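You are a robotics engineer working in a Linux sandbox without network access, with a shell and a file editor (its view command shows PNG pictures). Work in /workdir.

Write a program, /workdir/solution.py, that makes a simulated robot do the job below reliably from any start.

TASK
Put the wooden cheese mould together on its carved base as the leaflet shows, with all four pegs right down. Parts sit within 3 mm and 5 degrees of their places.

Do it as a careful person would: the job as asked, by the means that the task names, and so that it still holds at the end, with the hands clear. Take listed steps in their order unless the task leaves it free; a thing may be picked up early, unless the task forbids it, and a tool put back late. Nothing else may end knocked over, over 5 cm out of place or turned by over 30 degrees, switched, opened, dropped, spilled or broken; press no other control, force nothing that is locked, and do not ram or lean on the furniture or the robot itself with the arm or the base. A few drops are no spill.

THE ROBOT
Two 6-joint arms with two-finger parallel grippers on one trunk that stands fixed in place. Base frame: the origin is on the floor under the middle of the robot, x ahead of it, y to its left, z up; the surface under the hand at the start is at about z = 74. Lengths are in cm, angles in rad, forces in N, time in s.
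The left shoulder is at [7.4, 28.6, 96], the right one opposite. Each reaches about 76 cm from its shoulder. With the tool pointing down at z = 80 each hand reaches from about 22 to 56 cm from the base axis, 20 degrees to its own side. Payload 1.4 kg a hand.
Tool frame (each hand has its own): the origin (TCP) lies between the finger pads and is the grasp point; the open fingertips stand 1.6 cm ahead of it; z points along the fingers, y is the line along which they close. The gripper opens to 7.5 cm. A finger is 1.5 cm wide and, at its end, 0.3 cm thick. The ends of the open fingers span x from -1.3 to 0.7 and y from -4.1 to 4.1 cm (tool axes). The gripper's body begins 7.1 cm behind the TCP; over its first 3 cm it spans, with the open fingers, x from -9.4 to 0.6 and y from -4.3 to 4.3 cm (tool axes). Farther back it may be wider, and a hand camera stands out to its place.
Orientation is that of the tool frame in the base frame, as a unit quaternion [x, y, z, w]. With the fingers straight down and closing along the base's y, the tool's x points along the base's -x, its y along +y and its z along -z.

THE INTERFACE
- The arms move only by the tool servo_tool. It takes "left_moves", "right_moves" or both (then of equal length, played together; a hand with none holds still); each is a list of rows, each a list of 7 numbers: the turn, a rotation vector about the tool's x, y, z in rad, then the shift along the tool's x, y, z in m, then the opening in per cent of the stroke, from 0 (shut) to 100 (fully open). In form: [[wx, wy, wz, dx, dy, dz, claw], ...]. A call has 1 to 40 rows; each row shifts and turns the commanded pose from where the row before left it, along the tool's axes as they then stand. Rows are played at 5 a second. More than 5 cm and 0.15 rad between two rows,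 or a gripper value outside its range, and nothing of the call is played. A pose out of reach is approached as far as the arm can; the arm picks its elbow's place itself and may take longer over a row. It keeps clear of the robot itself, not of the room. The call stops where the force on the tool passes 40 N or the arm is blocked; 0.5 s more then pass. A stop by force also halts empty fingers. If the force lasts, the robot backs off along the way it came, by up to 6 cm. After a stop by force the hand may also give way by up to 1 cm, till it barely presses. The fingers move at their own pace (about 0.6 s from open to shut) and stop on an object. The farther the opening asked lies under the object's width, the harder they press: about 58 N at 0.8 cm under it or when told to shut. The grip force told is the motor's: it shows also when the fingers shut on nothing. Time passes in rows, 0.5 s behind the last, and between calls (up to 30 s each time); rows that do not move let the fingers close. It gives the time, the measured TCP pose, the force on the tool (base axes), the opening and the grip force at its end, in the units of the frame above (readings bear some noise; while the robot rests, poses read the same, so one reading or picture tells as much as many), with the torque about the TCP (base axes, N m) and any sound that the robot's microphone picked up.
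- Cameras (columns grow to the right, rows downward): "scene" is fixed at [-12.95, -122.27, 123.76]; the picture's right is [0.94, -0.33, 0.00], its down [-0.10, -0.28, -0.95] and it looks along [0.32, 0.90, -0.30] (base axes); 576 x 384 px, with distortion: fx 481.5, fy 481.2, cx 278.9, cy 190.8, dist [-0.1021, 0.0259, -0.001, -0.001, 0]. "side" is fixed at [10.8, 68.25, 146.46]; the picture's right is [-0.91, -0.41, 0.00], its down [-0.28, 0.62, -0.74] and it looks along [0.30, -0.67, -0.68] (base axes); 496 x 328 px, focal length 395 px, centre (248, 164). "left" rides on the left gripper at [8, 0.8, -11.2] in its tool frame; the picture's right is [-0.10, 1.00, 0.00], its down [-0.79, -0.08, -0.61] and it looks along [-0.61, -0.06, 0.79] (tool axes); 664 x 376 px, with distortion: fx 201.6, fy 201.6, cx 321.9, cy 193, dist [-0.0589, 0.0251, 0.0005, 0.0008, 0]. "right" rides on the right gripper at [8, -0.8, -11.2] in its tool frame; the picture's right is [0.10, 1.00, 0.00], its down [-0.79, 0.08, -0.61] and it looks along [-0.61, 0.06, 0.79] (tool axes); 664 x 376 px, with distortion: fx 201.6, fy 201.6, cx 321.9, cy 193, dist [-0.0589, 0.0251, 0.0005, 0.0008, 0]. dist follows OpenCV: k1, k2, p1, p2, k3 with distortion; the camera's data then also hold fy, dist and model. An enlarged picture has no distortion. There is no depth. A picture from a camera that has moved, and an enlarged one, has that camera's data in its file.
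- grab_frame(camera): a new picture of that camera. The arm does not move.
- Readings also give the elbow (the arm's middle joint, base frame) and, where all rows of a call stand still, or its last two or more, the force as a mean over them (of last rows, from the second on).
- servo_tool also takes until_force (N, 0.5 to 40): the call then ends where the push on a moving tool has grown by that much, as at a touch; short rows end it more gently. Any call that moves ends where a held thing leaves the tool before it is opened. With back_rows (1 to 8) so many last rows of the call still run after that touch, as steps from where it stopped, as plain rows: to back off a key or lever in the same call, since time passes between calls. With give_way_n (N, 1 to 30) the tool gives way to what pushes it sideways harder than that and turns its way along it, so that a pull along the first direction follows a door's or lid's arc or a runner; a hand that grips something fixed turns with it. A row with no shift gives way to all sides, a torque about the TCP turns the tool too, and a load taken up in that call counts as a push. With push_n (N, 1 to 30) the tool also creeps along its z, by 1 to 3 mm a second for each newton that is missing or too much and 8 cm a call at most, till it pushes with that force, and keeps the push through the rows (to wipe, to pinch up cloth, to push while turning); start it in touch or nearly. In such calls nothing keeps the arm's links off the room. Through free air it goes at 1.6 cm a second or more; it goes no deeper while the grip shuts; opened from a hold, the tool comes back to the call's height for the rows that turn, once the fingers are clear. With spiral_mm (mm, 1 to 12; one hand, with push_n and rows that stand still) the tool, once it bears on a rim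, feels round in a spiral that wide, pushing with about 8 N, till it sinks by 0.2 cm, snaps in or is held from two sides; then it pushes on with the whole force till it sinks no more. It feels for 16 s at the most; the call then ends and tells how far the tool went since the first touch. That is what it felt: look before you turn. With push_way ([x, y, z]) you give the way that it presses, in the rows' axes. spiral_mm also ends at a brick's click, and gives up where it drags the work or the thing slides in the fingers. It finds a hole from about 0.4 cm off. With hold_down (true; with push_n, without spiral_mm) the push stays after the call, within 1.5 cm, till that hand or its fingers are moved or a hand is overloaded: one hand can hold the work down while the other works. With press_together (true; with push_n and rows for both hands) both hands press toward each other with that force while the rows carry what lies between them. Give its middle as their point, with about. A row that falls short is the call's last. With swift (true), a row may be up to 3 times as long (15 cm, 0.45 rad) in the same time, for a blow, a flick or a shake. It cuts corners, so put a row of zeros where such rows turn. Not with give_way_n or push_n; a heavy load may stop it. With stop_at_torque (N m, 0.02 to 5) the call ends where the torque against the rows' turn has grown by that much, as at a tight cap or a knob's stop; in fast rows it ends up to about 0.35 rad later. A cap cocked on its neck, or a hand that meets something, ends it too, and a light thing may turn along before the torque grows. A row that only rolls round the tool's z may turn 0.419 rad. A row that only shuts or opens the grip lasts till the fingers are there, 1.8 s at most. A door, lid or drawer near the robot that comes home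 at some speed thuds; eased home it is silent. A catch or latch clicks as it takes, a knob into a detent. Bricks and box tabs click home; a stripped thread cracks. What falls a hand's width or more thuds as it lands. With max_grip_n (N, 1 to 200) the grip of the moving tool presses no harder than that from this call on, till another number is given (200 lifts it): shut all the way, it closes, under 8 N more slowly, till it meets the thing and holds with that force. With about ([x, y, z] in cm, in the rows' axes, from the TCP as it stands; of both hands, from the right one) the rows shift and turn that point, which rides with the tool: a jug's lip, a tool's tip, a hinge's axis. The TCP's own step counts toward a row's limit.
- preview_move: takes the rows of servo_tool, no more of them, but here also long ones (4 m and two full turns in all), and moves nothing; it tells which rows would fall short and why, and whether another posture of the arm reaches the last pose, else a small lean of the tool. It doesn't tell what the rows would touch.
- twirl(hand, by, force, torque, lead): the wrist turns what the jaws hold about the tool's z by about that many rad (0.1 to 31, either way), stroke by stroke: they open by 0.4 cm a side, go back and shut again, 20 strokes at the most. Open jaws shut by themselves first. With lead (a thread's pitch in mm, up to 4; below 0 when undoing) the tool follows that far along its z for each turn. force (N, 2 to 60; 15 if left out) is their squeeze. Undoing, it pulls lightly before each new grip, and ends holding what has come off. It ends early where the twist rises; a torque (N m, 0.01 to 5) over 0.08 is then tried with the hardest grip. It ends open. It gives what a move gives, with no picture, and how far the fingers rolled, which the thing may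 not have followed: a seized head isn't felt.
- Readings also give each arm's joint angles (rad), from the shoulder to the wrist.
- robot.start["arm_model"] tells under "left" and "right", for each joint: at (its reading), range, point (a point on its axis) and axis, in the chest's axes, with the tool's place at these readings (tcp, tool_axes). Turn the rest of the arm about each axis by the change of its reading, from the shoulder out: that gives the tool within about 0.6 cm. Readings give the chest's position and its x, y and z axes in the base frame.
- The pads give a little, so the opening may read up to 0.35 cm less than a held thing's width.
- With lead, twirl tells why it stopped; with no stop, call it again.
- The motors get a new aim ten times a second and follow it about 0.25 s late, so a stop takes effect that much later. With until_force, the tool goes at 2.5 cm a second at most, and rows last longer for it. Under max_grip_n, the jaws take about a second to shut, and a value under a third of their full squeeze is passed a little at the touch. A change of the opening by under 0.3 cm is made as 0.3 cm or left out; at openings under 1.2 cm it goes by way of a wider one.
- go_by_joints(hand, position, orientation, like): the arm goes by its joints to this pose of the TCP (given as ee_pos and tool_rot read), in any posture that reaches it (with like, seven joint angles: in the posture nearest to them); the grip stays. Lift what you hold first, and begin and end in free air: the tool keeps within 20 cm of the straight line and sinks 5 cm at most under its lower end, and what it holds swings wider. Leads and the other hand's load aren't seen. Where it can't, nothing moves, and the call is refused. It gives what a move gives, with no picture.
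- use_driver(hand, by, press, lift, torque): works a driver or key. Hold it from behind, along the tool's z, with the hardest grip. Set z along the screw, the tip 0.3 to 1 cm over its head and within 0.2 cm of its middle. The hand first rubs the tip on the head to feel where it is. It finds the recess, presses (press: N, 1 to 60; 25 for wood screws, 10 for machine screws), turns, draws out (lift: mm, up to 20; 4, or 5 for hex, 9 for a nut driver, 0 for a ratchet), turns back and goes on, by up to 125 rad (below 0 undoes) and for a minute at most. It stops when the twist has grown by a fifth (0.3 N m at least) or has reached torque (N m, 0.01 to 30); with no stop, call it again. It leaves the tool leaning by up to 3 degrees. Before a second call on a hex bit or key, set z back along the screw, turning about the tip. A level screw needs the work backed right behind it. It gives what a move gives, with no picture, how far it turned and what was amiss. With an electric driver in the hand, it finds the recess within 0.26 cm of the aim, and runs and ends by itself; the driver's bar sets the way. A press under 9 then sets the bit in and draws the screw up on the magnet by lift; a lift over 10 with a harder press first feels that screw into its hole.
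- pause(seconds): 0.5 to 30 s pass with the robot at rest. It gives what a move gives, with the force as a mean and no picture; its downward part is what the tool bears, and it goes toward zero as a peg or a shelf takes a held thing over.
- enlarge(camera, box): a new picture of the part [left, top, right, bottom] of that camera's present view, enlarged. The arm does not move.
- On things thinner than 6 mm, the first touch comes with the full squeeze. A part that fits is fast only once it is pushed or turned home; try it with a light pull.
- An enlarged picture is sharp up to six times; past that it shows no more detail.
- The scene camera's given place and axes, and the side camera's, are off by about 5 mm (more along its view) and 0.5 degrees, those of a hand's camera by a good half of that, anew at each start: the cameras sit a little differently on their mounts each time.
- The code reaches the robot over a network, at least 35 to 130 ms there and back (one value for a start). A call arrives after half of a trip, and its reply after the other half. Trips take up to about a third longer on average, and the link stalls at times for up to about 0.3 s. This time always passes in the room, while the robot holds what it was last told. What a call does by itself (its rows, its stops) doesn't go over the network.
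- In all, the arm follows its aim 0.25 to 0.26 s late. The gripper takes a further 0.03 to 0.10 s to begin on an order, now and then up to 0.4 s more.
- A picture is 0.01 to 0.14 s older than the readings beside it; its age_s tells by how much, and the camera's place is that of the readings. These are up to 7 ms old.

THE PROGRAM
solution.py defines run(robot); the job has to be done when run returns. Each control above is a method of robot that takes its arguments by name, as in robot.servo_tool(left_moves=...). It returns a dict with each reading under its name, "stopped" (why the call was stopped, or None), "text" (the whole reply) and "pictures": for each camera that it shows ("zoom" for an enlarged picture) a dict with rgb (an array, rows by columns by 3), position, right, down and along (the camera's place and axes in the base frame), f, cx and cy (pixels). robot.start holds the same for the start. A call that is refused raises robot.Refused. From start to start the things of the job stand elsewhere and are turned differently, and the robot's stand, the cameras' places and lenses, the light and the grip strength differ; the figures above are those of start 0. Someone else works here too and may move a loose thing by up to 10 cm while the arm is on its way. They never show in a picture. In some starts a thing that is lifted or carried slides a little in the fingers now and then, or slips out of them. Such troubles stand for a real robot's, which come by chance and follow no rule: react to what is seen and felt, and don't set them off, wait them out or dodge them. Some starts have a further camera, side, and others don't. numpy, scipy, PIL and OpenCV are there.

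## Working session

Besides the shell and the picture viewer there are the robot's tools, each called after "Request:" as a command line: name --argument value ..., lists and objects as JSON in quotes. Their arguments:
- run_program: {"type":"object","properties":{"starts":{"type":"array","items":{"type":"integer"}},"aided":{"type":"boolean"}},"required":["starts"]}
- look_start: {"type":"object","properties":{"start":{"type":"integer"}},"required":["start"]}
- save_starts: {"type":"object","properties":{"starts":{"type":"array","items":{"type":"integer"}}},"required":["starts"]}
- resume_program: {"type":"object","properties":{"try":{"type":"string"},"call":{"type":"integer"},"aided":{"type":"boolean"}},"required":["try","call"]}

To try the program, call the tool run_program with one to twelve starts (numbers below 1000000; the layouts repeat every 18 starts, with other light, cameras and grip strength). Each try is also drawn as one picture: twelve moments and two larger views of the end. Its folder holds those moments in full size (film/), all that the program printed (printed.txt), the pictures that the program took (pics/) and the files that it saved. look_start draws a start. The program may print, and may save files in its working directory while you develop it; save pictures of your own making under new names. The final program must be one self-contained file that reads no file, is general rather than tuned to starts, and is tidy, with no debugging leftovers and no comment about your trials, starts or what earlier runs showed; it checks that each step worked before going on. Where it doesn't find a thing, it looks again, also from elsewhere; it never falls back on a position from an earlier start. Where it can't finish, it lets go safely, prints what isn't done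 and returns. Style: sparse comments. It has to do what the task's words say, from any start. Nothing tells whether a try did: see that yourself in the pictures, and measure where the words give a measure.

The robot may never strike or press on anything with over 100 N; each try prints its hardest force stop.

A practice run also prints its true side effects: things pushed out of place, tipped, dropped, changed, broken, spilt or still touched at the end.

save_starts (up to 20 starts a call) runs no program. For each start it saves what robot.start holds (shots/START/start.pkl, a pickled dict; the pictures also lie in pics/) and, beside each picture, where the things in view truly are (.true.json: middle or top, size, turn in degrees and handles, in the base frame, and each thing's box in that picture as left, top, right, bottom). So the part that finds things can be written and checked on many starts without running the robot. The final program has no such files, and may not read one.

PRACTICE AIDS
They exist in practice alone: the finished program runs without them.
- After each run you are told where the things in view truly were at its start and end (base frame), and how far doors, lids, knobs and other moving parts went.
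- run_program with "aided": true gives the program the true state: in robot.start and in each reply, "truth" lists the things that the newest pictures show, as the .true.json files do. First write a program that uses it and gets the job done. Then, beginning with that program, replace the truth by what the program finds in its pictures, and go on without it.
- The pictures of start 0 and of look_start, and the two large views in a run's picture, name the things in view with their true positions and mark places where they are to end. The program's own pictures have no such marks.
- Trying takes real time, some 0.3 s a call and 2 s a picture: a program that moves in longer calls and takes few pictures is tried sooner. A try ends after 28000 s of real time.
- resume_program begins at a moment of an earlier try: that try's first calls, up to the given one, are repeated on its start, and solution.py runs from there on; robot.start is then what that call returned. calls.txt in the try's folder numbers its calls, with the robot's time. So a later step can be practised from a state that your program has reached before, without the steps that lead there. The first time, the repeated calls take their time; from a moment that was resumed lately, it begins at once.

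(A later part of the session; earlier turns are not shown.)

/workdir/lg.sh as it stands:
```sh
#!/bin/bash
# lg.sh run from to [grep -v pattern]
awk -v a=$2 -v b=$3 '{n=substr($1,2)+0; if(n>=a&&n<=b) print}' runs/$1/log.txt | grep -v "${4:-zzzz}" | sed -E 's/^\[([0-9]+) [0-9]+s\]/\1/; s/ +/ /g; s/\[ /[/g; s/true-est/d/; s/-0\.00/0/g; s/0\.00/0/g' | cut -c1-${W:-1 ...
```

```bash
cd /workdir && W=170 ./lg.sh 039_start41 254 352 | head -150
```

```text
254 look right base 0.93 [50.89 -12.33 -86.46] err [-1.41] [-0.24 -0.16] f 337 
254 slott 0.98 [5.79 -0.07 1.41 -0.28 0.13 90.02] d [0.02 -0.04 -0.01]
254 slott 0.98 [-5.91 -0.07 1.40 -0.38 0.19 89.95] d [0.13 -0.14 0]
254 tenon 0.70 [-0.09 5.77 1.42 0.27 0.05 0.07] d [-0.01 -0.06 -0.02]
254 tenon 0.89 [-0.01 -5.83 1.47 0.09 -0.04 -179.94] d [0.01 -0.07 -0.07]
254 look right base 0.93 [50.86 -12.33 -86.46] err [-1.40] [-0.18 -0.06] f 337 ASKEW
254 slott 0.98 [5.81 -0.05 1.36 -0.25 0.34 90] d [0 -0.07 0.04]
254 slott 0.98 [-5.94 -0.06 1.34 -0.41 0.54 90.06] d [0.16 -0.17 0.06]
254 tenon 0.70 [-0.09 5.77 1.42 0.34 0.11 0.13] d [-0.02 -0.05 -0.02]
254 tenon 0.89 [-0.01 -5.84 1.49 0.20 -0.08 -179.93] d [0.01 -0.07 -0.09]
254 faults ['s0.1', 's0.7', 't0.1', 't0.3']
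254 MOVE peg [27.91 -17.92] seat [-7.20 5.82] risk 1.7 right skew 0 hold [-0.35 0 6.96] tilt 30 yaw 4
255 claw 2.9 2.86
257 look right peg block 0.97 [27.83 -15.82 -71.45] err [-0.27] [-0.53 1.16] f 396 
258 slide miss [0.03 0.08 0.13] [0.37 -0.48 0.20] F [-0.3, -0.2, 0.0]
259 look right peg block 0.97 [27.85 -15.76 -71.39] err [-0.26] [-0.62 1.40] f 348 
260 slide miss [0.02 0.07 0.08] [0.38 -0.50 0.15] F [-1.0, -0.5, -0.5]
261 claw 0 1.55
262 slide miss [-0.16 -0.02 -0.15] [-0.21 0.61 0] F [-0.8, 0.9, 0.0]
262 >> put_peg
263 STOPPED stopped in row 13 (right hand): the held thing left the tool; the commanded pose is now the measured one | t: 439.5 left_ee_pos: [24.01, 43.9, 98.42] left_too
263 TROUBLE a peg slipped out of the right hand
263 >> back_off
264 >> back_off
266 claw 1.6 1.6
266 >> survey
268 >> search
269 identify [49.00 -8.00 77.00]
270 try slotted wall 0.65 [50.50 -8.50 -3.96]
270 try slotted wall lying 0.32 [50.43 -9.06 11.04]
270 try peg block 0.23 [51.00 -9.50 -3.89]
272 >> search
273 identify [45.00 -11.00 75.60]
274 try slotted wall 0.59 [44.50 -13.00 -86.46]
274 try slotted wall 0.09 [49.00 -7.00 56.04]
274 try slotted wall lying 0.13 [43.06 -10.40 78.54]
274 try peg block 0.18 [45.00 -11.50 -78.89]
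274 identify [53.00 -5.00 75.60]
275 try slotted wall 0.86 [50.50 -5.00 3.54]
275 try slotted wall 0.14 [57.00 -8.00 -18.96]
275 try slotted wall lying 0.17 [51.81 -2.51 3.54]
275 try peg block 0.19 [52.50 -5.00 3.61]
275 look right slotted wall 0.86 [49.91 -6.54 3.33] err [-1.16] [-1.17 0.14] f 613 
275 identify [58.00 -13.00 75.60]
276 try peg block 0.20 [58.00 -12.50 -146.39]
276 identify [65.00 -9.00 75.60]
277 try peg block 0.21 [63.50 -9.50 -161.39]
277 try peg lying 0.40 [63.67 -10.44 101.04]
278 look right base 0.21 [50.20 0.81 -86.46] err [-1.16] [-1.17 0.14] f 456 FAILED 
278 slott 0.90 [7.32 -0.73 1.37 -0.25 0.34 89.79] d [-1.50 0.61 0.03]
278 slott 0.98 [-5.94 -0.06 1.34 -0.41 0.54 90.06] d [0.16 -0.17 0.06]
278 tenon 0.70 [-0.09 5.77 1.42 0.34 0.11 0.13] d [-0.02 -0.05 -0.02]
278 tenon 0.89 [-0.01 -5.84 1.49 0.20 -0.08 -179.93] d [0.01 -0.07 -0.09]
278 peg 1.00 [-7.20 -5.82 3.20 0 0 0] d [4.70 -18.68 -2.70]
278 look right base 0.22 [50.20 0.81 -86.46] err [-1.16] [-1.17 0.14] f 456 FAILED 
278 slott 0.90 [7.32 -0.73 1.37 -0.25 0.34 89.79] d [-1.50 0.61 0.03]
278 slott 0.98 [-5.94 -0.06 1.34 -0.41 0.54 90.06] d [0.16 -0.17 0.06]
278 tenon 0.70 [-0.09 5.77 1.42 0.34 0.11 0.13] d [-0.02 -0.05 -0.02]
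278 tenon 0.89 [-0.01 -5.84 1.49 0.20 -0.08 -179.93] d [0.01 -0.07 -0.09]
278 peg 1.00 [-7.20 5.82 3.20 0 0 0] d [8.60 -29.12 -2.70]
278 look right base 0.21 [50.20 0.81 -86.46] err [-1.16] [-1.17 0.14] f 456 FAILED 
278 slott 0.90 [7.32 -0.73 1.37 -0.25 0.34 89.79] d [-1.50 0.61 0.03]
278 slott 0.98 [-5.94 -0.06 1.34 -0.41 0.54 90.06] d [0.16 -0.17 0.06]
278 tenon 0.70 [-0.09 5.77 1.42 0.34 0.11 0.13] d [-0.02 -0.05 -0.02]
278 tenon 0.89 [-0.01 -5.84 1.49 0.20 -0.08 -179.93] d [0.01 -0.07 -0.09]
278 peg 1.00 [7.20 -5.82 3.20 0 0 0] d [1.80 -15.18 -2.70]
278 look right base 0.21 [50.20 0.81 -86.46] err [-1.16] [-1.17 0.14] f 456 FAILED 
278 slott 0.90 [7.32 -0.73 1.37 -0.25 0.34 89.79] d [-1.50 0.61 0.03]
278 slott 0.98 [-5.94 -0.06 1.34 -0.41 0.54 90.06] d [0.16 -0.17 0.06]
278 tenon 0.70 [-0.09 5.77 1.42 0.34 0.11 0.13] d [-0.02 -0.05 -0.02]
278 tenon 0.89 [-0.01 -5.84 1.49 0.20 -0.08 -179.93] d [0.01 -0.07 -0.09]
278 peg 1.00 [7.20 5.82 3.20 0 0 0] d [1.80 -26.82 -2.70]
280 >> search
282 look left base 0.32 [50.20 0.81 -86.46] err [-1.54] [-1.72 4.85] f 621 FAILED 
282 slott 0.90 [7.32 -0.73 1.37 -0.25 0.34 89.79] d [-1.50 0.61 0.03]
282 slott 0.98 [-5.94 -0.06 1.34 -0.41 0.54 90.06] d [0.16 -0.17 0.06]
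282 tenon 0.70 [-0.09 5.77 1.42 0.34 0.11 0.13] d [-0.02 -0.05 -0.02]
282 tenon 0.89 [-0.01 -5.84 1.49 0.20 -0.08 -179.93] d [0.01 -0.07 -0.09]
282 identify [17.00 -13.00 75.60]
283 try peg block 0.49 [17.50 -10.50 -93.89]
283 identify [17.00 -6.00 75.60]
284 try peg block 0.46 [17.50 -10 -93.89]
284 try peg block 0.44 [18.00 -2.00 -93.89]
285 look left base 0.29 [50.20 0.81 -86.46] err [-1.54] [-1.72 4.85] f 621 FAILED 
285 slott 0.90 [7.32 -0.73 1.37 -0.25 0.34 89.79] d [-1.50 0.61 0.03]
285 slott 0.98 [-5.94 -0.06 1.34 -0.41 0.54 90.06] d [0.16 -0.17 0.06]
285 tenon 0.70 [-0.09 5.77 1.42 0.34 0.11 0.13] d [-0.02 -0.05 -0.02]
285 tenon 0.89 [-0.01 -5.84 1.49 0.20 -0.08 -179.93] d [0.01 -0.07 -0.09]
285 peg 1.00 [-7.20 -5.82 3.20 0 0 0] d [4.70 -18.68 -2.70]
285 look left base 0.30 [50.20 0.81 -86.46] err [-1.54] [-1.72 4.85] f 621 FAILED 
285 slott 0.90 [7.32 -0.73 1.37 -0.25 0.34 89.79] d [-1.50 0.61 0.03]
285 slott 0.98 [-5.94 -0.06 1.34 -0.41 0.54 90.06] d [0.16 -0.17 0.06]
285 tenon 0.70 [-0.09 5.77 1.42 0.34 0.11 0.13] d [-0.02 -0.05 -0.02]
285 tenon 0.89 [-0.01 -5.84 1.49 0.20 -0.08 -179.93] d [0.01 -0.07 -0.09]
285 peg 1.00 [-7.20 5.82 3.20 0 0 0] d [8.60 -29.12 -2.70]
285 look left base 0.31 [50.20 0.81 -86.46] err [-1.54] [-1.72 4.85] f 621 FAILED 
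285 slott 0.90 [7.32 -0.73 1.37 -0.25 0.34 89.79] d [-1.50 0.61 0.03]
285 slott 0.98 [-5.94 -0.06 1.34 -0.41 0.54 90.06] d [0.16 -0.17 0.06]
285 tenon 0.70 [-0.09 5.77 1.42 0.34 0.11 0.13] d [-0.02 -0.05 -0.02]
285 tenon 0.89 [-0.01 -5.84 1.49 0.20 -0.08 -179.93] d [0.01 -0.07 -0.09]
285 peg 1.00 [7.20 -5.82 3.20 0 0 0] d [1.80 -15.18 -2.70]
285 look left base 0.31 [50.20 0.81 -86.46] err [-1.54] [-1.72 4.85] f 621 FAILED 
285 slott 0.90 [7.32 -0.73 1.37 -0.25 0.34 89.79] d [-1.50 0.61 0.03]
285 slott 0.98 [-5.94 -0.06 1.34 -0.41 0.54 90.06] d [0.16 -0.17 0.06]
285 tenon 0.70 [-0.09 5.77 1.42 0.34 0.11 0.13] d [-0.02 -0.05 -0.02]
285 tenon 0.89 [-0.01 -5.84 1.49 0.20 -0.08 -179.93] d [0.01 -0.07 -0.09]
285 peg 1.00 [7.20 5.82 3.20 0 0 0] d [1.80 -26.82 -2.70]
287 >> search
289 look right base 0.21 [50.20 0.81 -86.46] err [-1.16] [-1.17 0.14] f 657 FAILED 
289 slott 0.90 [7.32 -0.73 1.37 -0.25 0.34 89.79] d [-1.50 0.61 0.03]
289 slott 0.98 [-5.94 -0.06 1.34 -0.41 0.54 90.06] d [0.16 -0.17 0.06]
289 tenon 0.70 [-0.09 5.77 1.42 0.34 0.11 0.13] d [-0.02 -0.05 -0.02]
289 tenon 0.89 [-0.01 -5.84 1.49 0.20 -0.08 -179.93] d [0.01 -0.07 -0.09]
289 identify [27.00 -16.00 75.60]
290 try peg block 0.97 [27.50 -16.00 -71.39]
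290 look right peg block 0.98 [27.56 -15.96 -69.66] err [-0.23] [-1.31 0.25] f 703 
290 identify [17.51 1.45 74.82]
291 try peg lying 0.28 [18.68 -4.99 101.04]
291 try peg lying 0.59 [18.21 8.88 -101.46]
292 look right peg block 0.88 [27.51 -15.95 -69.68] err [-0.24] [-1.24 0.35] f 631 
293 look right base 0.20 [50.20 0.81 -86.46] err [-0.24] [-1.24 0.35] f 663 FAILED 
293 slott 0.90 [7.32 -0.73 1.37 -0.25 0.34 89.79] d [-1.50 0.61 0.03]
293 slott 0.98 [-5.94 -0.06 1.34 -0.41 0.54 90.06] d [0.16 -0.17 0.06]
293 tenon 0.70 [-0.09 5.77 1.42 0.34 0.11 0.13] d [-0.02 -0.05 -0.02]
293 tenon 0.89 [-0.01 -5.84 1.49 0.20 -0.08 -179.93] d [0.01 -0.07 -0.09]
293 peg 0.16 [-7.20 -5.82 3.20 0 0 0] d [4.70 -18.68 -2.70]
293 look right base 0.20 [50.20 0.81 -86.46] err [-0.24] [-1.24 0.35] f 663 FAILED 
293 slott 0.90 [7.32 -0.73 1.37 -0.25 0.34 89.79] d [-1.50 0.61 0.03]
293 slott 0.98 [-5.94 -0.06 1.34 -0.41 0.54 90.06] d [0.16 -0.17 0.06]
293 tenon 0.70 [-0.09 5.77 1.42 0.34 0.11 0.13] d [-0.02 -0.05 -0.02]
293 tenon 0.89 [-0.01 -5.84 1.49 0.20 -0.08 -179.93] d [0.01 -0.07 -0.09]
293 peg 0.16 [-7.20 5.82 3.20 0 0 0] d [8.60 -29.12 -2.70]
293 look right base 0.24 [50.20 0.81 -86.46] err [-0.24] [-1.24 0.35] f 663 FAILED 
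293 slott 0.90 [7.32 -0.73 1.37 -0.25 0.34 89.79] d [-1.50 0.61 0.03]
293 slott 0.98 [-5.94 -0.06 1.34 -0.41 0.54 90.06] d [0.16 -0.17 0.06]
293 tenon 0.70 [-0.09 5.77 1.42 0.34 0.11 0.13] d [-0.02 -0.05 -0.02]
293 tenon 0.89 [-0.01 -5.84 1.49 0.20 -0.08 -179.93] d [0.01 -0.07 -0.09]
293 peg 0.16 [7.20 -5.82 3.20 0 0 0] d [1.80 -15.18 -2.70]
293 look right base 0.21 [50.20 0.81 -86.46] err [-0.24] [-1.24 0.35] f 663 FAILED 
293 slott 0.90 [7.32 -0.73 1.37 -0.25 0.34 89.79] d [-1.50 0.61 0.03]
293 slott 0.98 [-5.94 -0.06 1.34 -0.41 0.54 90.06] d [0.16 -0.17 0.06]
293 tenon 0.70 [-0.09 5.77 1.42 0.34 0.11 0.13] d [-0.02 -0.05 -0.02]
293 tenon 0.89 [-0.01 -5.84 1.49 0.20 -0.08 -179.93] d [0.01 -0.07 -0.09]
293 peg 0.16 [7.20 5.82 3.20 0 0 0] d [1.80 -26.82 -2.70]
295 >> search
297 look left base 0.19 [50.20 0.81 -86.46] err [-1.54] [-1.72 4.85] f 643 FAILED 
297 slott 0.90 [7.32 -0.73 1.37 -0.25 0.34 89.79] d [-1.50 0.61 0.03]
297 slott 0.98 [-5.94 -0.06 1.34 -0.41 0.54 90.06] d [0.16 -0.17 0.06]
297 tenon 0.70 [-0.09 5.77 1.42 0.34 0.11 0.13] d [-0.02 -0.05 -0.02]
297 tenon 0.89 [-0.01 -5.84 1.49 0.20 -0.08 -179.93] d [0.01 -0.07 -0.09]
```

View /workdir/runs/039_start41/film.png

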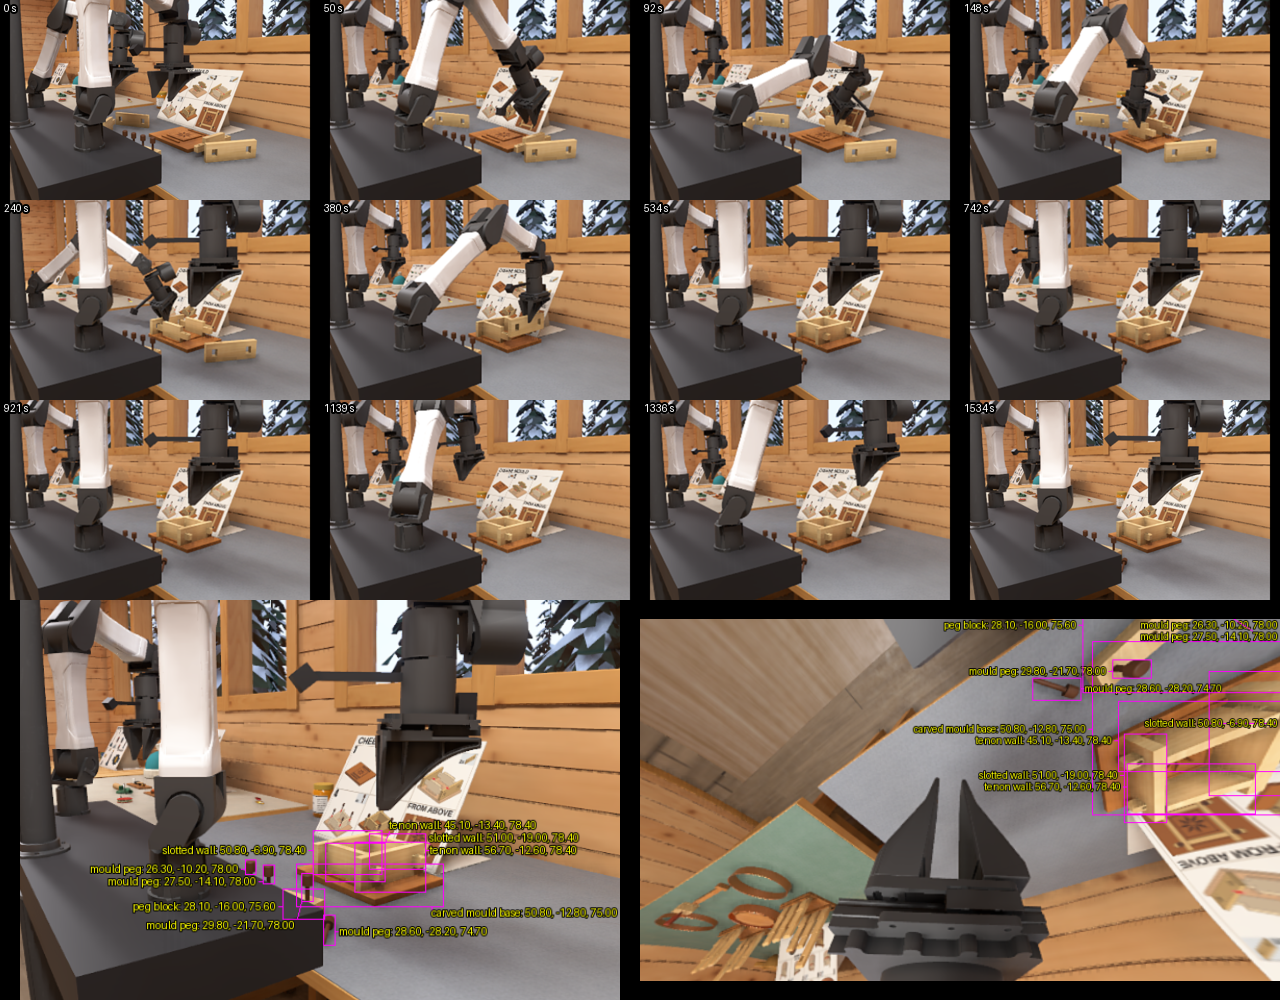

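```bash
cd /workdir && grep -l -E "left the tool|slipped" runs/*/log.txt runs/*/printed.txt runs/*/calls.txt 2>/dev/null | cut -d/ -f2 | sort -u; echo; grep -E "left the tool|slipped|shifted" runs/*/log.txt | cut -c1-150; echo; ls runs | wc -l; ls runs | sed 's/.*start//' | sort -n | uniq -c | tr '\n' ';'
```

```text
032_start15
034_start15
038_start26
039_start38
039_start41

runs/032_start15/log.txt:[74 133s] STOPPED stopped in row 13 (right hand): the held thing left the tool; the commanded pose is now the measured one | 
runs/032_start15/log.txt:[74 133s] TROUBLE a slotted wall slipped out of the right hand
runs/034_start15/log.txt:[13 26s] STOPPED stopped in row 7 (left hand): the held thing left the tool; the commanded pose is now the measured one | t: 
runs/034_start15/log.txt:[13 26s] TROUBLE a tenon wall slipped out of the left hand
runs/038_start26/log.txt:[571 1018s] STOPPED stopped in row 6 (left hand): the held thing left the tool; the commanded pose is now the measured one | 
runs/038_start26/log.txt:[571 1018s] TROUBLE a peg slipped out of the left hand
runs/039_start38/log.txt:[268 452s] STOPPED stopped in row 8 (right hand): the held thing left the tool; the commanded pose is now the measured one | 
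runs/039_start38/log.txt:[268 452s] TROUBLE a slotted wall slipped out of the right hand
runs/039_start41/log.txt:[188 311s] STOPPED stopped in row 7 (right hand): the held thing left the tool; the commanded pose is now the measured one | 
runs/039_start41/log.txt:[188 311s] TROUBLE a slotted wall slipped out of the right hand
runs/039_start41/log.txt:[263 440s] STOPPED stopped in row 13 (right hand): the held thing left the tool; the commanded pose is now the measured one |
runs/039_start41/log.txt:[263 440s] TROUBLE a peg slipped out of the right hand

96
     26 0;      2 1;      5 2;      8 3;      2 4;      5 5;      3 6;      3 7;      3 8;      3 9;      2 10;      2 11;      4 13;      4 15;      1 18;      1 19;      1 20;      1 22;      3 26;      1 29;      1 33;      1 36;      1 37;      1 38;      1 39;      1 40;      1 41;      1 42;      1 43;      1 44;      1 45;      4 46;      1 47;
```

```bash
cd /workdir && grep -E "MOVE|MEND|TROUBLE|faults|STOP|SHORT|caught|survey|FOUND|DRAW" runs/039_start43/log.txt | cut -c1-150 | head -90
```

```text
[0 0s] >> survey
[20 31s] FOUND base [46.21  2.89 75.00] true-est [ 0.49  0.81 -0.00] yaw 2
[20 31s] FOUND slotted wall [49.01 30.32 77.00] true-est [-0.41  0.18  0.00] yaw 3
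[20 31s] FOUND tenon wall [32.88 26.07 77.00] true-est [-0.28 -0.57 -0.00] yaw 3
[20 31s] FOUND slotted wall [ 53.02 -20.48  77.00] true-est [-0.02 -0.42  0.00] yaw -1
[20 31s] FOUND tenon wall [ 31.57 -22.29  77.00] true-est [ 0.03 -0.21 -0.00] yaw -1
[20 31s] FOUND peg block [27.54  4.09 75.60] true-est [ 0.76 -0.29 -0.00] yaw 3
[20 31s] MOVE tenon wall [ 31.57 -22.29] seat [ 0.00 -5.82] risk 0.2 right skew 0 hold [-1.62  0.00  4.99] tilt 10 yaw 8
[65 116s] faults ['t0.7']
[65 116s] MOVE tenon wall [32.88 26.07] seat [0.00 5.82] risk 0.0 left skew 0 hold [-0.06  0.00  5.00] tilt 5 yaw 8
[105 186s] faults ['t0.6', 't0.6']
[105 186s] MOVE slotted wall [49.01 30.32] seat [5.80 0.00] risk 3.5 left skew 0 hold [-1.90  0.00  4.87] tilt 35 yaw -82
[226 352s] TROUBLE a slotted wall does not go over the tenons
[231 363s] >> survey
[245 390s] FOUND base [42.84  2.60 75.00] true-est [ 0.66  0.50 -0.00] yaw 3
[245 390s] FOUND slotted wall [ 53.07 -20.50  77.00] true-est [-0.07 -0.40  0.00] yaw -1
[245 390s] FOUND peg block [27.56  4.09 75.60] true-est [ 0.74 -0.29  0.00] yaw 3
[247 398s] faults ['s0.4', 't10.5', 't10.5']
[247 398s] MEND tenon wall [0.00 5.82] 10.46
[274 439s] TROUBLE the base is not where it was
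[277 447s] >> survey
[290 473s] FOUND base [42.76  2.37 75.00] true-est [ 0.74  0.73 -0.00] yaw 3
[290 473s] FOUND slotted wall [ 53.07 -20.51  77.00] true-est [-0.07 -0.39 -0.00] yaw -1
[290 473s] FOUND peg block [ 18.54 -14.54  75.60] true-est [ 9.76 18.34  0.00] yaw -1
[292 481s] TROUBLE a slotted wall is not in its place
[294 485s] >> survey
[308 512s] FOUND base [42.81  2.56 75.00] true-est [ 0.69  0.54 -0.00] yaw 3
[308 512s] FOUND slotted wall [50.31  4.97 79.00] true-est [ 0.69  0.33 -0.60] yaw 3
[308 512s] FOUND slotted wall [ 53.07 -20.48  77.00] true-est [-0.07 -0.42  0.00] yaw -1
[308 512s] FOUND peg block [27.50  4.07 75.60] true-est [ 0.80 -0.27 -0.00] yaw 3
[310 519s] faults ['t2.5', 't10.4']
[310 519s] MEND tenon wall [0.00 5.82] 2.53
[336 559s] faults ['t1.6', 't10.4']
[336 559s] MEND tenon wall [0.00 5.82] 1.56
[362 599s] faults ['t1.1', 't10.4']
[362 599s] MEND tenon wall [ 0.00 -5.82] 10.44
[390 650s] faults ['t1.1', 't2.3']
[390 650s] MEND tenon wall [ 0.00 -5.82] 2.33
[419 701s] faults ['t1.1', 't2.2']
[419 701s] MEND tenon wall [ 0.00 -5.82] 2.23
[447 752s] faults ['t1.1', 't2.2']
[447 752s] MEND tenon wall [ 0.00 -5.82] 2.17
[476 804s] faults ['t1.0', 't2.1']
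[476 804s] MEND tenon wall [ 0.00 -5.82] 2.15
[504 855s] faults ['t1.1', 't2.2']
[504 855s] MOVE slotted wall [50.31  4.97] seat [5.80 0.00] risk 1.3 left skew 0 hold [-0.35  0.00  4.91] tilt 30 yaw -82
[590 970s] faults ['t4.4', 't4.2', 's0.4']
[590 970s] MEND tenon wall [0.00 5.82] 4.38
[617 1010s] faults ['t2.2', 't4.2', 's0.7']
[617 1010s] MEND tenon wall [0.00 5.82] 2.25
[643 1050s] faults ['t2.0', 't4.2', 's0.7']
[643 1050s] MOVE slotted wall [ 53.07 -20.48] seat [-5.80  0.00] risk 0.0 right skew 0 hold [-0.12  0.00  4.99] tilt 10 yaw 98
[720 1168s] faults ['t0.5', 't0.3', 's0.6', 's0.4']
[720 1168s] MOVE peg [27.74  6.05] seat [ 7.20 -5.82] risk 2.7 left skew 0 hold [-0.40  0.00  6.92] tilt 35 yaw -82
[724 1175s] TROUBLE the peg block is not where it was
[727 1182s] >> survey
[739 1208s] FOUND base [42.84  2.43 75.00] true-est [0.56 0.57 0.00] yaw 2
[739 1208s] FOUND peg block [ 19.13 -12.96  75.60] true-est [ 3.37 15.86  0.00] yaw 39
[741 1215s] faults ['t0.2', 't0.3', 's0.7', 's0.3']
[741 1215s] MOVE peg [ 19.20 -10.97] seat [ 7.20 -5.82] risk 4.9 left skew 0 hold [-0.40  0.00  6.92] tilt 35 yaw -82
[744 1222s] TROUBLE the peg block is not where it was
[747 1229s] >> survey
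[766 1268s] FOUND base [43.10  3.89 75.00] true-est [ 0.40 -0.79  0.00] yaw -1
[766 1268s] FOUND peg block [21.44  3.13 75.60] true-est [ 1.06 -0.23  0.00] yaw -1
[769 1280s] faults ['t0.2', 't0.2', 's0.5', 's0.5']
[769 1280s] MOVE peg [17.76  7.87] seat [7.20 5.82] risk 4.8 left skew 0 hold [-0.00  0.00  7.05] tilt 0 yaw -127
[840 1384s] faults ['t0.3', 't0.1', 's1.4', 's0.8', 'p0.5']
[840 1384s] MEND slotted wall [5.80 0.00] 1.37
[864 1420s] faults ['t0.1', 't0.2', 's0.7', 's1.5', 'p0.3']
[864 1420s] MEND slotted wall [-5.80  0.00] 1.48
[882 1445s] faults ['t0.3', 't0.2', 's0.8', 's0.5', 'p0.7']
[882 1445s] MOVE peg [23.64  1.44] seat [ 7.20 -5.82] risk 2.7 left skew 0 hold [-0.40  0.00  6.92] tilt 35 yaw -82
[953 1546s] faults ['t0.4', 't0.2', 's0.9', 's1.1', 'p0.4', 'p1.1']
[953 1546s] MEND slotted wall [-5.80  0.00] 1.09
[970 1571s] faults ['t0.5', 't0.2', 's0.9', 's0.2', 'p0.4', 'p1.1']
[970 1571s] MEND peg [7.32 5.83] 1.07
[992 1604s] faults ['t0.3', 't0.3', 's1.0', 's0.7', 'p0.5', 'p-0.0']
[992 1604s] MOVE peg [26.27 -1.85] seat [-7.20 -5.82] risk 0.0 right skew 0 hold [-0.06  0.00  7.05] tilt 5 yaw 8
[1048 1699s] faults ['t0.4', 't0.2', 's0.6', 's0.6', 'p1.2', 'p0.5', 'p0.5']
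[1048 1699s] MEND peg [-7.29 -5.87] 1.21
[1067 1732s] faults ['t0.2', 't0.2', 's0.9', 's0.8', 'p0.5', 'p0.4', 'p0.6']
[1067 1732s] MOVE peg [20.01  5.55] seat [-7.20  5.82] risk 0.3 left skew 0 hold [-0.00  0.00  7.05] tilt 0 yaw 8
[1124 1811s] >> caught
[1155 1843s] >> caught
[1185 1882s] >> caught
[1226 1930s] faults ['t0.3', 't0.2', 's0.6', 's1.4', 'p0.9', 'p0.3', 'p1.0', 'p0.4']
[1226 1930s] MEND slotted wall [-5.80  0.00] 1.41
[1247 1960s] faults ['t0.2', 't0.2', 's0.6', 's0.8', 'p0.4', 'p0.4', 'p0.8', 'p0.4']
```

```bash
cd /workdir && W=160 ./lg.sh 039_start43 105 250 '\]        *\(peg\)' | head -210
```

```text
105 look left base 0.87 [46.93 3.30 8.46] err [0.10] [0.23 -0.54] f 361 
105 tenon 0.86 [-0.24 5.86 1.48 0.04 -0.06 0.12] d [-0.06 -0.10 -0.08]
105 tenon 0.79 [-0.26 -5.80 1.45 -0.30 0.04 0.25] d [-0.06 -0.06 -0.05]
105 look left base 0.87 [46.93 3.31 8.47] err [0.11] [0.28 -0.49] f 361 ASKEW
105 tenon 0.86 [-0.24 5.87 1.50 0.02 -0.12 0.16] d [-0.06 -0.10 -0.10]
105 tenon 0.80 [-0.26 -5.80 1.45 -0.26 0.06 0.21] d [-0.06 -0.06 -0.05]
105 faults ['t0.6', 't0.6']
105 MOVE slotted wall [49.01 30.32] seat [5.80 0] risk 3.5 left skew 0 hold [-1.90 0 4.87] tilt 35 yaw -82
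107 look left slotted wall 0.99 [48.37 30.42 70.28] err [-0.14] [0.16 -2.92] f 379 
108 slide miss [0.18 -0.02 -0.03] [0.18 -0.34 0.23] F [-0.2, 0.3, 0.5]
109 look left slotted wall 0.89 [48.35 30.41 70.39] err [-0.10] [-0.18 -3.02] f 355 
110 slide miss [0.12 0.11 0.01] [0.48 -0.45 0.33] F [0.7, 0.4, -0.1]
111 claw 0 1.56
112 slide miss [0.39 -0.17 0.53] [-0.12 -0.80 -0.12] F [0.9, -0.2, -0.3]
112 >> put_slotted
115 look left base 0.87 [47.11 4.14 9.17] err [-0.28] [-0.12 0.44] f 304 
115 HELD slott 0.95 [9.81 0.08 6.66 -3.10 1.80 -90.12] d [-0.09 0.02 -0.15] grip [-2.08 -0.02 4.92]
115 tenon 0.85 [-0.29 5.77 1.39 0.27 0.26 -0.07] d [-0.03 0 0.01]
115 tenon 0.84 [-0.22 -5.82 1.41 -0.10 0.16 0.21] d [-0.11 -0.03 -0.01]
116 slide miss [0.47 -0.30 0.94] [-0.52 -1.39 -0.23] F [1.3, -0.6, -1.2]
117 look left base 0.79 [47.02 3.46 8.30] err [0.20] [1.10 -0.02] f 309 
117 HELD slott 0.95 [10.14 1.27 1.90 -0.32 1.21 -88.84] d [-0.08 -0.21 -0.30] grip [-2.08 -0.03 4.92]
117 tenon 0.86 [-0.48 5.87 1.54 0.90 -0.40 0.50] d [0.09 -0.04 -0.14]
117 tenon 0.90 [-0.81 -5.81 1.34 0.05 -0.46 0.08] d [0 -0.03 0.06]
119 settle True 2 [-0.05 -0.01 -0.32] [-0.69 0.30 0.05]
120 sink 0.63 [-0.04 -0.06 -0.05] F [-1.0, 0.2, 2.0]
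121 press 3 moved [-0.11 -0.07 -0.07] F [1.8, -0.1, 8.4]
123 look left base 0.80 [47.04 3.50 8.22] err [0.25] [1.51 0] f 308 
123 HELD slott 0.94 [9.79 0.03 1.89 0.45 0.44 -90.07] d [-0.03 -0.27 -0.49] grip [-2.00 -0.06 4.80]
123 tenon 0.81 [-0.47 5.89 1.60 1.40 -0.70 0.63] d [0.11 -0.03 -0.20]
123 tenon 0.76 [-0.82 -5.83 1.30 0.31 -0.64 0.17] d [0.02 -0.01 0.11]
123 >> gauge
124 claw 2.3 2.34
125 claw 0 1.56
126 look left base 0.82 [47.12 3.53 8.11] err [0.30] [1.99 -0.06] f 305 
126 HELD slott 0.45 [9.64 0.18 1.72 0.55 0.92 -89.89] d [0 -0.48 -0.32] grip [-2.00 -0.06 4.80]
126 tenon 0.83 [-0.47 5.93 1.65 1.76 -1.10 0.89] d [0.12 -0.06 -0.25]
126 tenon 0.80 [-0.80 -5.83 1.25 0.51 -0.98 0.17] d [0.02 0.01 0.15]
127 look left base 0.80 [47.10 3.52 8.26] err [0.23] [1.73 0.13] f 301 
127 HELD slott 0.92 [9.70 0.07 2.01 0.74 0.18 -90.12] d [-0.05 -0.40 -0.61] grip [-2.03 -0.09 4.47]
127 tenon 0.80 [-0.47 5.91 1.63 1.60 -0.75 0.68] d [0.11 -0.04 -0.23]
127 tenon 0.82 [-0.83 -5.83 1.27 0.34 -0.73 0.18] d [0.04 0 0.13]
127 look left base 0.78 [47.09 3.53 8.29] err [0.22] [1.67 0.18] f 301 
127 HELD slott 0.73 [9.65 -0.91 1.38 -0.25 0 -90.40] d [-0.05 0.57 0.02] grip [-2.99 -0.13 5.09]
127 tenon 0.77 [-0.47 5.91 1.62 1.57 -0.67 0.63] d [0.10 -0.04 -0.22]
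127 tenon 0.80 [-0.82 -5.82 1.27 0.25 -0.64 0.11] d [0.02 -0.01 0.13]
127 >> push_home
130 settle False 3 [-0.33 0.20 0.03] [0.08 -0.45 -0.05]
131 look left base 0.78 [47.04 3.49 8.14] err [0.33] [1.72 -0.18] f 304 
131 HELD slott 0.70 [10.03 -0.16 1.49 -0.12 -0.17 -89.80] d [-0.08 0.56 -0.09] grip [-2.99 -0.13 5.09]
131 tenon 0.71 [-0.49 5.92 1.64 1.34 -0.91 0.78] d [0.13 -0.07 -0.23]
131 tenon 0.84 [-0.81 -5.83 1.30 0.26 -0.80 0.25] d [0.02 0 0.10]
134 settle False 3 [-0.05 0.16 -0.09] [0.19 -0.06 -0.17]
135 look left base 0.81 [47.07 3.52 8.02] err [0.37] [1.77 -0.28] f 304 
135 HELD slott 0.70 [10.04 -0.13 1.53 0.02 -0.19 -89.71] d [-0.07 0.52 -0.13] grip [-2.99 -0.13 5.09]
135 tenon 0.80 [-0.50 5.93 1.65 1.34 -1.03 0.85] d [0.15 -0.07 -0.25]
135 tenon 0.84 [-0.80 -5.84 1.32 0.27 -0.89 0.29] d [0.02 0 0.08]
138 settle False 3 [0.01 0.23 -0.13] [0.17 0.09 -0.23]
139 look left base 0.82 [47.04 3.47 7.84] err [0.44] [2.10 -0.36] f 304 
139 HELD slott 0.72 [10.05 -0.07 1.59 0.31 0.05 -89.59] d [-0.07 0.48 -0.19] grip [-2.99 -0.13 5.09]
139 tenon 0.81 [-0.48 5.97 1.70 1.64 -1.33 1.05] d [0.14 -0.10 -0.30]
139 tenon 0.89 [-0.79 -5.85 1.30 0.40 -1.24 0.47] d [0.03 0.02 0.10]
139 >> gauge
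140 claw 2.3 2.34
141 claw 0 1.56
142 look left base 0.79 [47.04 3.45 7.82] err [0.44] [2.07 -0.38] f 304 
142 HELD slott 0.72 [10.05 -0.06 1.59 0.33 0.01 -89.57] d [-0.07 0.47 -0.19] grip [-2.99 -0.13 5.09]
142 tenon 0.71 [-0.47 5.97 1.71 1.53 -1.34 1.06] d [0.14 -0.11 -0.30]
142 tenon 0.89 [-0.79 -5.85 1.31 0.43 -1.26 0.50] d [0.03 0.03 0.10]
142 look left base 0.78 [47.04 3.46 7.93] err [0.38] [1.84 -0.31] f 304 
142 HELD slott 0.41 [10.02 -0.38 1.35 0.15 -0.17 -89.68] d [-0.06 0.78 0.05] grip [-3.27 -0.12 5.28]
142 tenon 0.71 [-0.49 5.94 1.66 1.37 -1.14 0.92] d [0.14 -0.08 -0.26]
142 tenon 0.88 [-0.80 -5.84 1.32 0.26 -1.00 0.37] d [0.02 0.01 0.09]
143 slide miss [-0.18 0.08 0.10] [0.22 0.61 0.13] F [1.5, -0.2, 1.5]
144 look left base 0.79 [46.92 3.36 7.92] err [0.36] [1.84 -0.22] f 303 
144 HELD slott 0.75 [9.15 0.03 1.30 0.50 -0.25 -90.12] d [0.01 0.83 0.10] grip [-3.27 -0.12 5.28]
144 tenon 0.76 [-0.82 5.93 1.62 1.44 -0.93 0.85] d [0.15 -0.12 -0.22]
144 tenon 0.81 [-0.80 -5.83 1.27 0.10 -0.80 0.28] d [0.01 -0.01 0.13]
144 >> gauge
145 claw 2.3 2.34
146 claw 0 1.56
147 look left base 0.78 [47.05 3.47 8.13] err [0.33] [1.87 -0.06] f 305 
147 HELD slott 0.69 [8.92 0.17 1.22 0.01 0.04 -90.10] d [0 0.64 0.18] grip [-3.27 -0.12 5.28]
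147 tenon 0.76 [-1.21 5.94 1.61 1.46 -0.90 0.46] d [0.15 -0.04 -0.21]
147 tenon 0.83 [-0.90 -5.82 1.26 0.10 -0.79 0.20] d [0.02 0 0.14]
147 look left base 0.77 [47.05 3.48 8.13] err [0.32] [1.93 -0.02] f 305 
147 HELD slott 0.73 [8.93 0.21 1.39 -0.75 0.09 -89.58] d [-0.05 0.60 0.01] grip [-3.22 -0.18 5.10]
147 tenon 0.76 [-1.22 5.94 1.61 1.53 -0.89 0.43] d [0.15 -0.04 -0.21]
147 tenon 0.83 [-0.90 -5.82 1.24 0.12 -0.78 0.18] d [0.02 0 0.16]
148 slide miss [-0.42 -0.13 0] [-0.33 1.11 0.03] F [3.1, -2.5, 3.4]
149 look left base 0.75 [46.90 3.35 7.72] err [0.33] [2.81 0.19] f 299 
149 HELD slott 0.72 [8.52 0.38 1.36 1.44 1.02 -89.62] d [-0.11 0.61 0.04] grip [-3.22 -0.18 5.10]
149 tenon 0.76 [-1.58 5.97 1.62 2.42 -1.12 0.53] d [0.22 -0.07 -0.22]
149 tenon 0.80 [-1.33 -5.78 1.08 -0.08 -1.12 -0.11] d [-0.15 -0.04 0.32]
152 settle False 3 [-0.14 -0.48 0] [-1.06 1.45 -0.63]
153 look left base 0.76 [47.08 3.50 7.98] err [0.32] [2.58 0.18] f 303 
153 HELD slott 0.75 [8.52 0.37 1.40 1.47 0.65 -89.61] d [-0.11 0.60 0] grip [-3.22 -0.18 5.10]
153 tenon 0.78 [-1.60 5.96 1.61 2.12 -1.08 0.49] d [0.23 -0.07 -0.21]
153 tenon 0.88 [-1.45 -5.80 1.12 0.22 -1.00 0.12] d [-0.04 -0.01 0.28]
156 settle False 3 [0 -0.32 0.02] [-0.86 1.37 -0.43]
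157 look left base 0.77 [47.14 3.56 7.96] err [0.35] [3.04 0.34] f 298 
157 HELD slott 0.72 [8.51 0.39 1.38 1.59 1.13 -89.53] d [-0.10 0.60 0.02] grip [-3.22 -0.18 5.10]
157 tenon 0.78 [-1.59 6.00 1.64 2.70 -1.30 0.67] d [0.24 -0.08 -0.23]
157 tenon 0.81 [-1.41 -5.79 1.03 0.40 -1.19 0.11] d [-0.06 0 0.37]
160 settle False 3 [0.08 -0.20 0] [-1.29 1.45 -0.38]
161 look left base 0.76 [47.08 3.49 7.94] err [0.32] [2.73 0.29] f 298 
161 HELD slott 0.72 [8.52 0.36 1.39 1.50 0.78 -89.59] d [-0.11 0.61 0.11] grip [-3.22 -0.18 5.10]
161 tenon 0.76 [-1.60 5.96 1.61 2.31 -1.11 0.49] d [0.23 -0.06 -0.21]
161 tenon 0.83 [-1.39 -5.78 1.09 0.12 -1.05 0.01] d [-0.09 -0.02 0.31]
161 >> gauge
162 claw 2.3 2.34
163 claw 0 1.56
164 look left base 0.78 [47.06 3.50 7.99] err [0.30] [2.60 0.34] f 298 
164 HELD slott 0.72 [8.55 0.33 1.36 1.42 0.70 -89.67] d [-0.14 0.63 0.04] grip [-3.22 -0.18 5.10]
164 tenon 0.84 [-1.59 5.95 1.60 2.24 -0.98 0.42] d [0.22 -0.06 -0.20]
164 tenon 0.81 [-1.37 -5.78 1.10 0.02 -0.96 -0.10] d [-0.11 -0.04 0.30]
164 look left base 0.78 [47.06 3.50 8.00] err [0.30] [2.52 0.31] f 298 
164 HELD slott 0.72 [8.53 0.11 1.41 1.35 -0.07 -89.74] d [-0.13 0.81 0] grip [-3.38 -0.17 5.09]
164 tenon 0.83 [-1.59 5.95 1.60 2.17 -0.96 0.40] d [0.22 -0.06 -0.20]
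164 tenon 0.81 [-1.37 -5.77 1.11 -0.01 -0.93 -0.15] d [-0.12 -0.04 0.29]
165 slide miss [-0.37 -0.02 0.05] [-0.03 0.56 -0.25] F [2.1, 0.1, 1.1]
166 look left base 0.75 [46.92 3.37 7.64] err [0.34] [3.18 0.24] f 301 
166 HELD slott 0.72 [8.05 0.20 1.37 0.97 0.46 -89.39] d [-0.06 0.82 0.03] grip [-3.38 -0.17 5.09]
166 tenon 0.79 [-2.02 5.98 1.59 2.79 -1.27 0.64] d [0.26 0.02 -0.19]
166 tenon 0.83 [-1.65 -5.73 1.01 -0.15 -1.16 -0.44] d [-0.22 -0.02 0.40]
169 settle False 3 [-0.16 -0.32 0] [-0.54 1.06 -0.79]
170 look left base 0.74 [47.10 3.54 7.77] err [0.33] [3.23 0.39] f 304 
170 HELD slott 0.72 [8.05 0.21 1.38 1.03 0.50 -89.34] d [-0.06 0.82 0.02] grip [-3.38 -0.17 5.09]
170 tenon 0.77 [-2.02 5.99 1.59 2.90 -1.40 0.78] d [0.27 0.01 -0.19]
170 tenon 0.82 [-1.67 -5.73 0.99 -0.02 -1.15 -0.40] d [-0.19 -0.01 0.42]
173 settle False 3 [0.03 -0.12 0.01] [-0.64 0.97 -0.65]
174 look left base 0.76 [47.07 3.54 7.85] err [0.31] [3.13 0.50] f 300 
174 HELD slott 0.72 [8.05 0.20 1.37 0.90 0.48 -89.43] d [-0.06 0.83 0.03] grip [-3.38 -0.17 5.09]
174 tenon 0.79 [-2.01 6.00 1.60 2.86 -1.24 0.63] d [0.25 0.01 -0.20]
174 tenon 0.84 [-1.67 -5.72 0.99 -0.05 -1.15 -0.42] d [-0.20 -0.02 0.41]
177 settle False 3 [-0.01 -0.18 0.03] [-0.53 0.76 -0.65]
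178 look left base 0.74 [47.09 3.56 8.04] err [0.28] [2.76 0.37] f 302 
178 HELD slott 0.72 [8.05 0.17 1.37 0.73 0.03 -89.53] d [-0.07 0.84 0.03] grip [-3.38 -0.17 5.09]
178 tenon 0.79 [-2.00 5.96 1.57 2.32 -1.04 0.49] d [0.24 0.02 -0.17]
178 tenon 0.80 [-1.72 -5.74 1.05 -0.12 -0.94 -0.33] d [-0.16 -0.01 0.35]
178 >> gauge
179 claw 2.3 2.34
180 claw 0 1.56
181 look left base 0.78 [47.12 3.56 7.93] err [0.34] [3.11 0.44] f 300 
181 HELD slott 0.72 [8.04 0.23 1.41 0.91 0.43 -89.41] d [-0.05 0.80 -0.01] grip [-3.38 -0.17 5.09]
181 tenon 0.84 [-2.03 6.01 1.63 2.82 -1.24 0.61] d [0.27 0 -0.22]
181 tenon 0.83 [-1.72 -5.74 1.02 0.03 -1.19 -0.40] d [-0.17 -0.10 0.38]
181 look left base 0.78 [47.12 3.56 7.91] err [0.34] [3.19 0.47] f 300 
181 HELD slott 0.44 [8.04 0.23 1.39 0.92 0.08 -89.41] d [-0.05 0.78 0.01] grip [-3.35 -0.17 5.12]
181 tenon 0.84 [-2.02 6.01 1.63 2.91 -1.27 0.64] d [0.27 0 -0.22]
181 tenon 0.83 [-1.71 -5.73 1.00 0.03 -1.16 -0.43] d [-0.18 -0.10 0.40]
182 slide miss [-0.17 -0.08 0.05] [-0.13 0.57 -0.09] F [1.0, 0.3, 0.9]
183 look left base 0.75 [46.91 3.34 7.68] err [0.31] [2.82 0.18] f 302 
183 HELD slott 0.76 [7.43 0.30 1.35 0.63 -0.41 -89.68] d [-0.05 0.80 0.05] grip [-3.35 -0.17 5.12]
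183 tenon 0.83 [-2.58 5.96 1.56 2.22 -1.11 0.59] d [0.21 0.03 -0.15]
183 tenon 0.84 [-2.25 -5.72 1.06 -0.36 -1.01 -0.50] d [-0.25 -0.12 0.34]
186 settle True 3 [0.01 0.06 0.02] [0.19 1.18 0.01]
187 look left base 0.78 [47.08 3.40 7.76] err [0.33] [2.55 0.04] f 299 
187 HELD slott 0.74 [7.26 -0.10 1.42 1.11 -0.65 -90.10] d [-0.02 0.81 -0.02] grip [-3.35 -0.17 5.12]
187 tenon 0.86 [-2.77 5.94 1.58 2.05 -1.24 0.08] d [0.29 -0.04 -0.17]
187 tenon 0.80 [-2.63 -5.73 1.11 -0.24 -1.15 -0.51] d [-0.16 -0.04 0.29]
190 settle False 3 [0 0.08 -0.02] [0.50 1.17 0.09]
191 look left base 0.77 [47.07 3.37 7.80] err [0.34] [2.27 -0.10] f 299 
191 HELD slott 0.76 [7.25 -0.11 1.45 1.06 -0.96 -90.14] d [-0.02 0.80 -0.05] grip [-3.35 -0.17 5.12]
191 tenon 0.84 [-2.77 5.93 1.58 1.78 -1.18 0.02] d [0.29 -0.05 -0.17]
191 tenon 0.82 [-2.73 -5.76 1.16 -0.04 -1.12 -0.29] d [-0.06 0 0.24]
191 >> gauge
192 claw 2.3 2.34
193 claw 0 1.56
194 look left base 0.77 [47.10 3.37 7.89] err [0.35] [1.80 -0.35] f 299 
194 HELD slott 0.76 [7.25 -0.12 1.49 1.04 -1.50 -90.18] d [-0.02 0.79 -0.09] grip [-3.35 -0.17 5.12]
194 tenon 0.81 [-2.77 5.93 1.57 1.33 -1.16 0.01] d [0.29 -0.07 -0.17]
194 tenon 0.80 [-2.79 -5.78 1.24 -0.03 -1.03 -0.21] d [-0.01 0.02 0.16]
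194 look left base 0.77 [47.10 3.35 7.95] err [0.34] [1.50 -0.45] f 299 
194 HELD slott 0.44 [7.25 -0.28 1.41 0.96 -0.29 -90.21] d [-0.02 1.01 -0.01] grip [-3.63 -0.16 5.13]
194 tenon 0.81 [-2.76 5.93 1.57 1.05 -1.08 -0.04] d [0.27 -0.08 -0.17]
194 tenon 0.82 [-2.82 -5.80 1.28 -0.07 -0.98 -0.21] d [0.01 0.03 0.12]
195 slide miss [-0.25 -0.04 0.04] [0.22 0.65 0.07] F [0.5, -1.0, 1.4]
196 look left base 0.74 [46.98 3.30 7.86] err [0.31] [1.39 -0.59] f 302 
196 HELD slott 0.76 [6.63 0.02 1.36 0.68 -0.48 -89.99] d [-0.07 1.03 0.04] grip [-3.63 -0.16 5.13]
196 tenon 0.82 [-3.35 5.93 1.51 0.83 -1.01 0.53] d [0.25 -0.08 -0.11]
196 tenon 0.81 [-3.37 -5.80 1.34 -0.15 -0.61 -0.06] d [0.04 0.03 0.06]
196 >> gauge
197 claw 2.3 2.34
198 claw 0 1.56
199 look left base 0.73 [47.12 3.39 7.67] err [0.34] [2.56 -0.22] f 301 
199 HELD slott 0.70 [6.34 0.29 1.28 0.59 1.00 -89.64] d [0.02 0.88 0.12] grip [-3.63 -0.16 5.13]
199 tenon 0.84 [-3.86 5.95 1.55 1.73 -1.42 0.58] d [0.27 -0.05 -0.15]
199 tenon 0.82 [-3.50 -5.80 1.26 -0.10 -0.97 0.02] d [-0.01 0.07 0.14]
199 look left base 0.74 [47.14 3.42 7.55] err [0.36] [3.00 -0.13] f 301 
199 HELD slott 0.43 [6.34 0.50 1.39 0.75 0.42 -89.53] d [0.03 0.64 0.01] grip [-3.36 -0.17 5.07]
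199 tenon 0.84 [-3.87 5.96 1.56 2.20 -1.63 0.77] d [0.30 -0.04 -0.15]
199 tenon 0.81 [-3.53 -5.81 1.25 -0.04 -1.00 0.04] d [0.03 0.08 0.16]
200 slide miss [-0.36 -0.25 0.04] [-0.36 0.66 -0.12] F [2.6, -0.7, 1.9]
201 look left base 0.75 [47.04 3.27 7.21] err [0.39] [3.30 -0.32] f 295 
201 HELD slott 0.39 [5.70 0.47 1.37 1.03 0.42 -89.54] d [0.05 0.59 0.03] grip [-3.36 -0.17 5.07]
201 tenon 0.84 [-4.29 5.96 1.54 2.21 -1.81 0.69] d [0.33 0.04 -0.13]
201 tenon 0.81 [-4.14 -5.79 1.20 -0.16 -1.14 -0.05] d [0.01 -0.03 0.20]
202 look left base 0.77 [47.06 3.23 7.18] err [0.43] [3.12 -0.53] f 281 
202 HELD slott 0.75 [5.65 1.87 2.21 0.95 3.38 -89.52] d [0.10 -0.66 -0.81] grip [-2.20 -0.17 4.17]
202 tenon 0.86 [-4.32 5.96 1.54 2.10 -1.86 0.71] d [0.37 0.03 -0.14]
202 tenon 0.77 [-4.20 -5.80 1.19 -0.07 -1.08 0.02] d [0.07 -0.02 0.21]
205 settle False 3 [-0.04 -1.24 -0.85] [-2.11 0.50 -0.99]
206 look left base 0.79 [47.26 3.22 7.33] err [0.48] [2.74 -0.62] f 296 
206 HELD slott 0.86 [5.63 1.37 2.28 0.79 1.87 -89.10] d [0.13 -0.66 -0.88] grip [-2.23 -0.16 4.20]
206 tenon 0.88 [-4.38 5.99 1.60 1.64 -1.93 0.63] d [0.41 -0.12 -0.20]
206 tenon 0.72 [-4.22 -5.81 1.14 0.07 -1.69 0.23] d [0.13 0 0.26]
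209 settle False 3 [0.02 -0.82 -0.87] [-1.68 1.07 -0.55]
210 look left base 0.79 [47.30 3.27 7.38] err [0.46] [2.68 -0.58] f 292 
210 HELD slott 0.89 [5.70 0.83 2.36 1.32 0 -89.53] d [0.11 -0.62 -0.96] grip [-2.22 -0.15 4.15]
```

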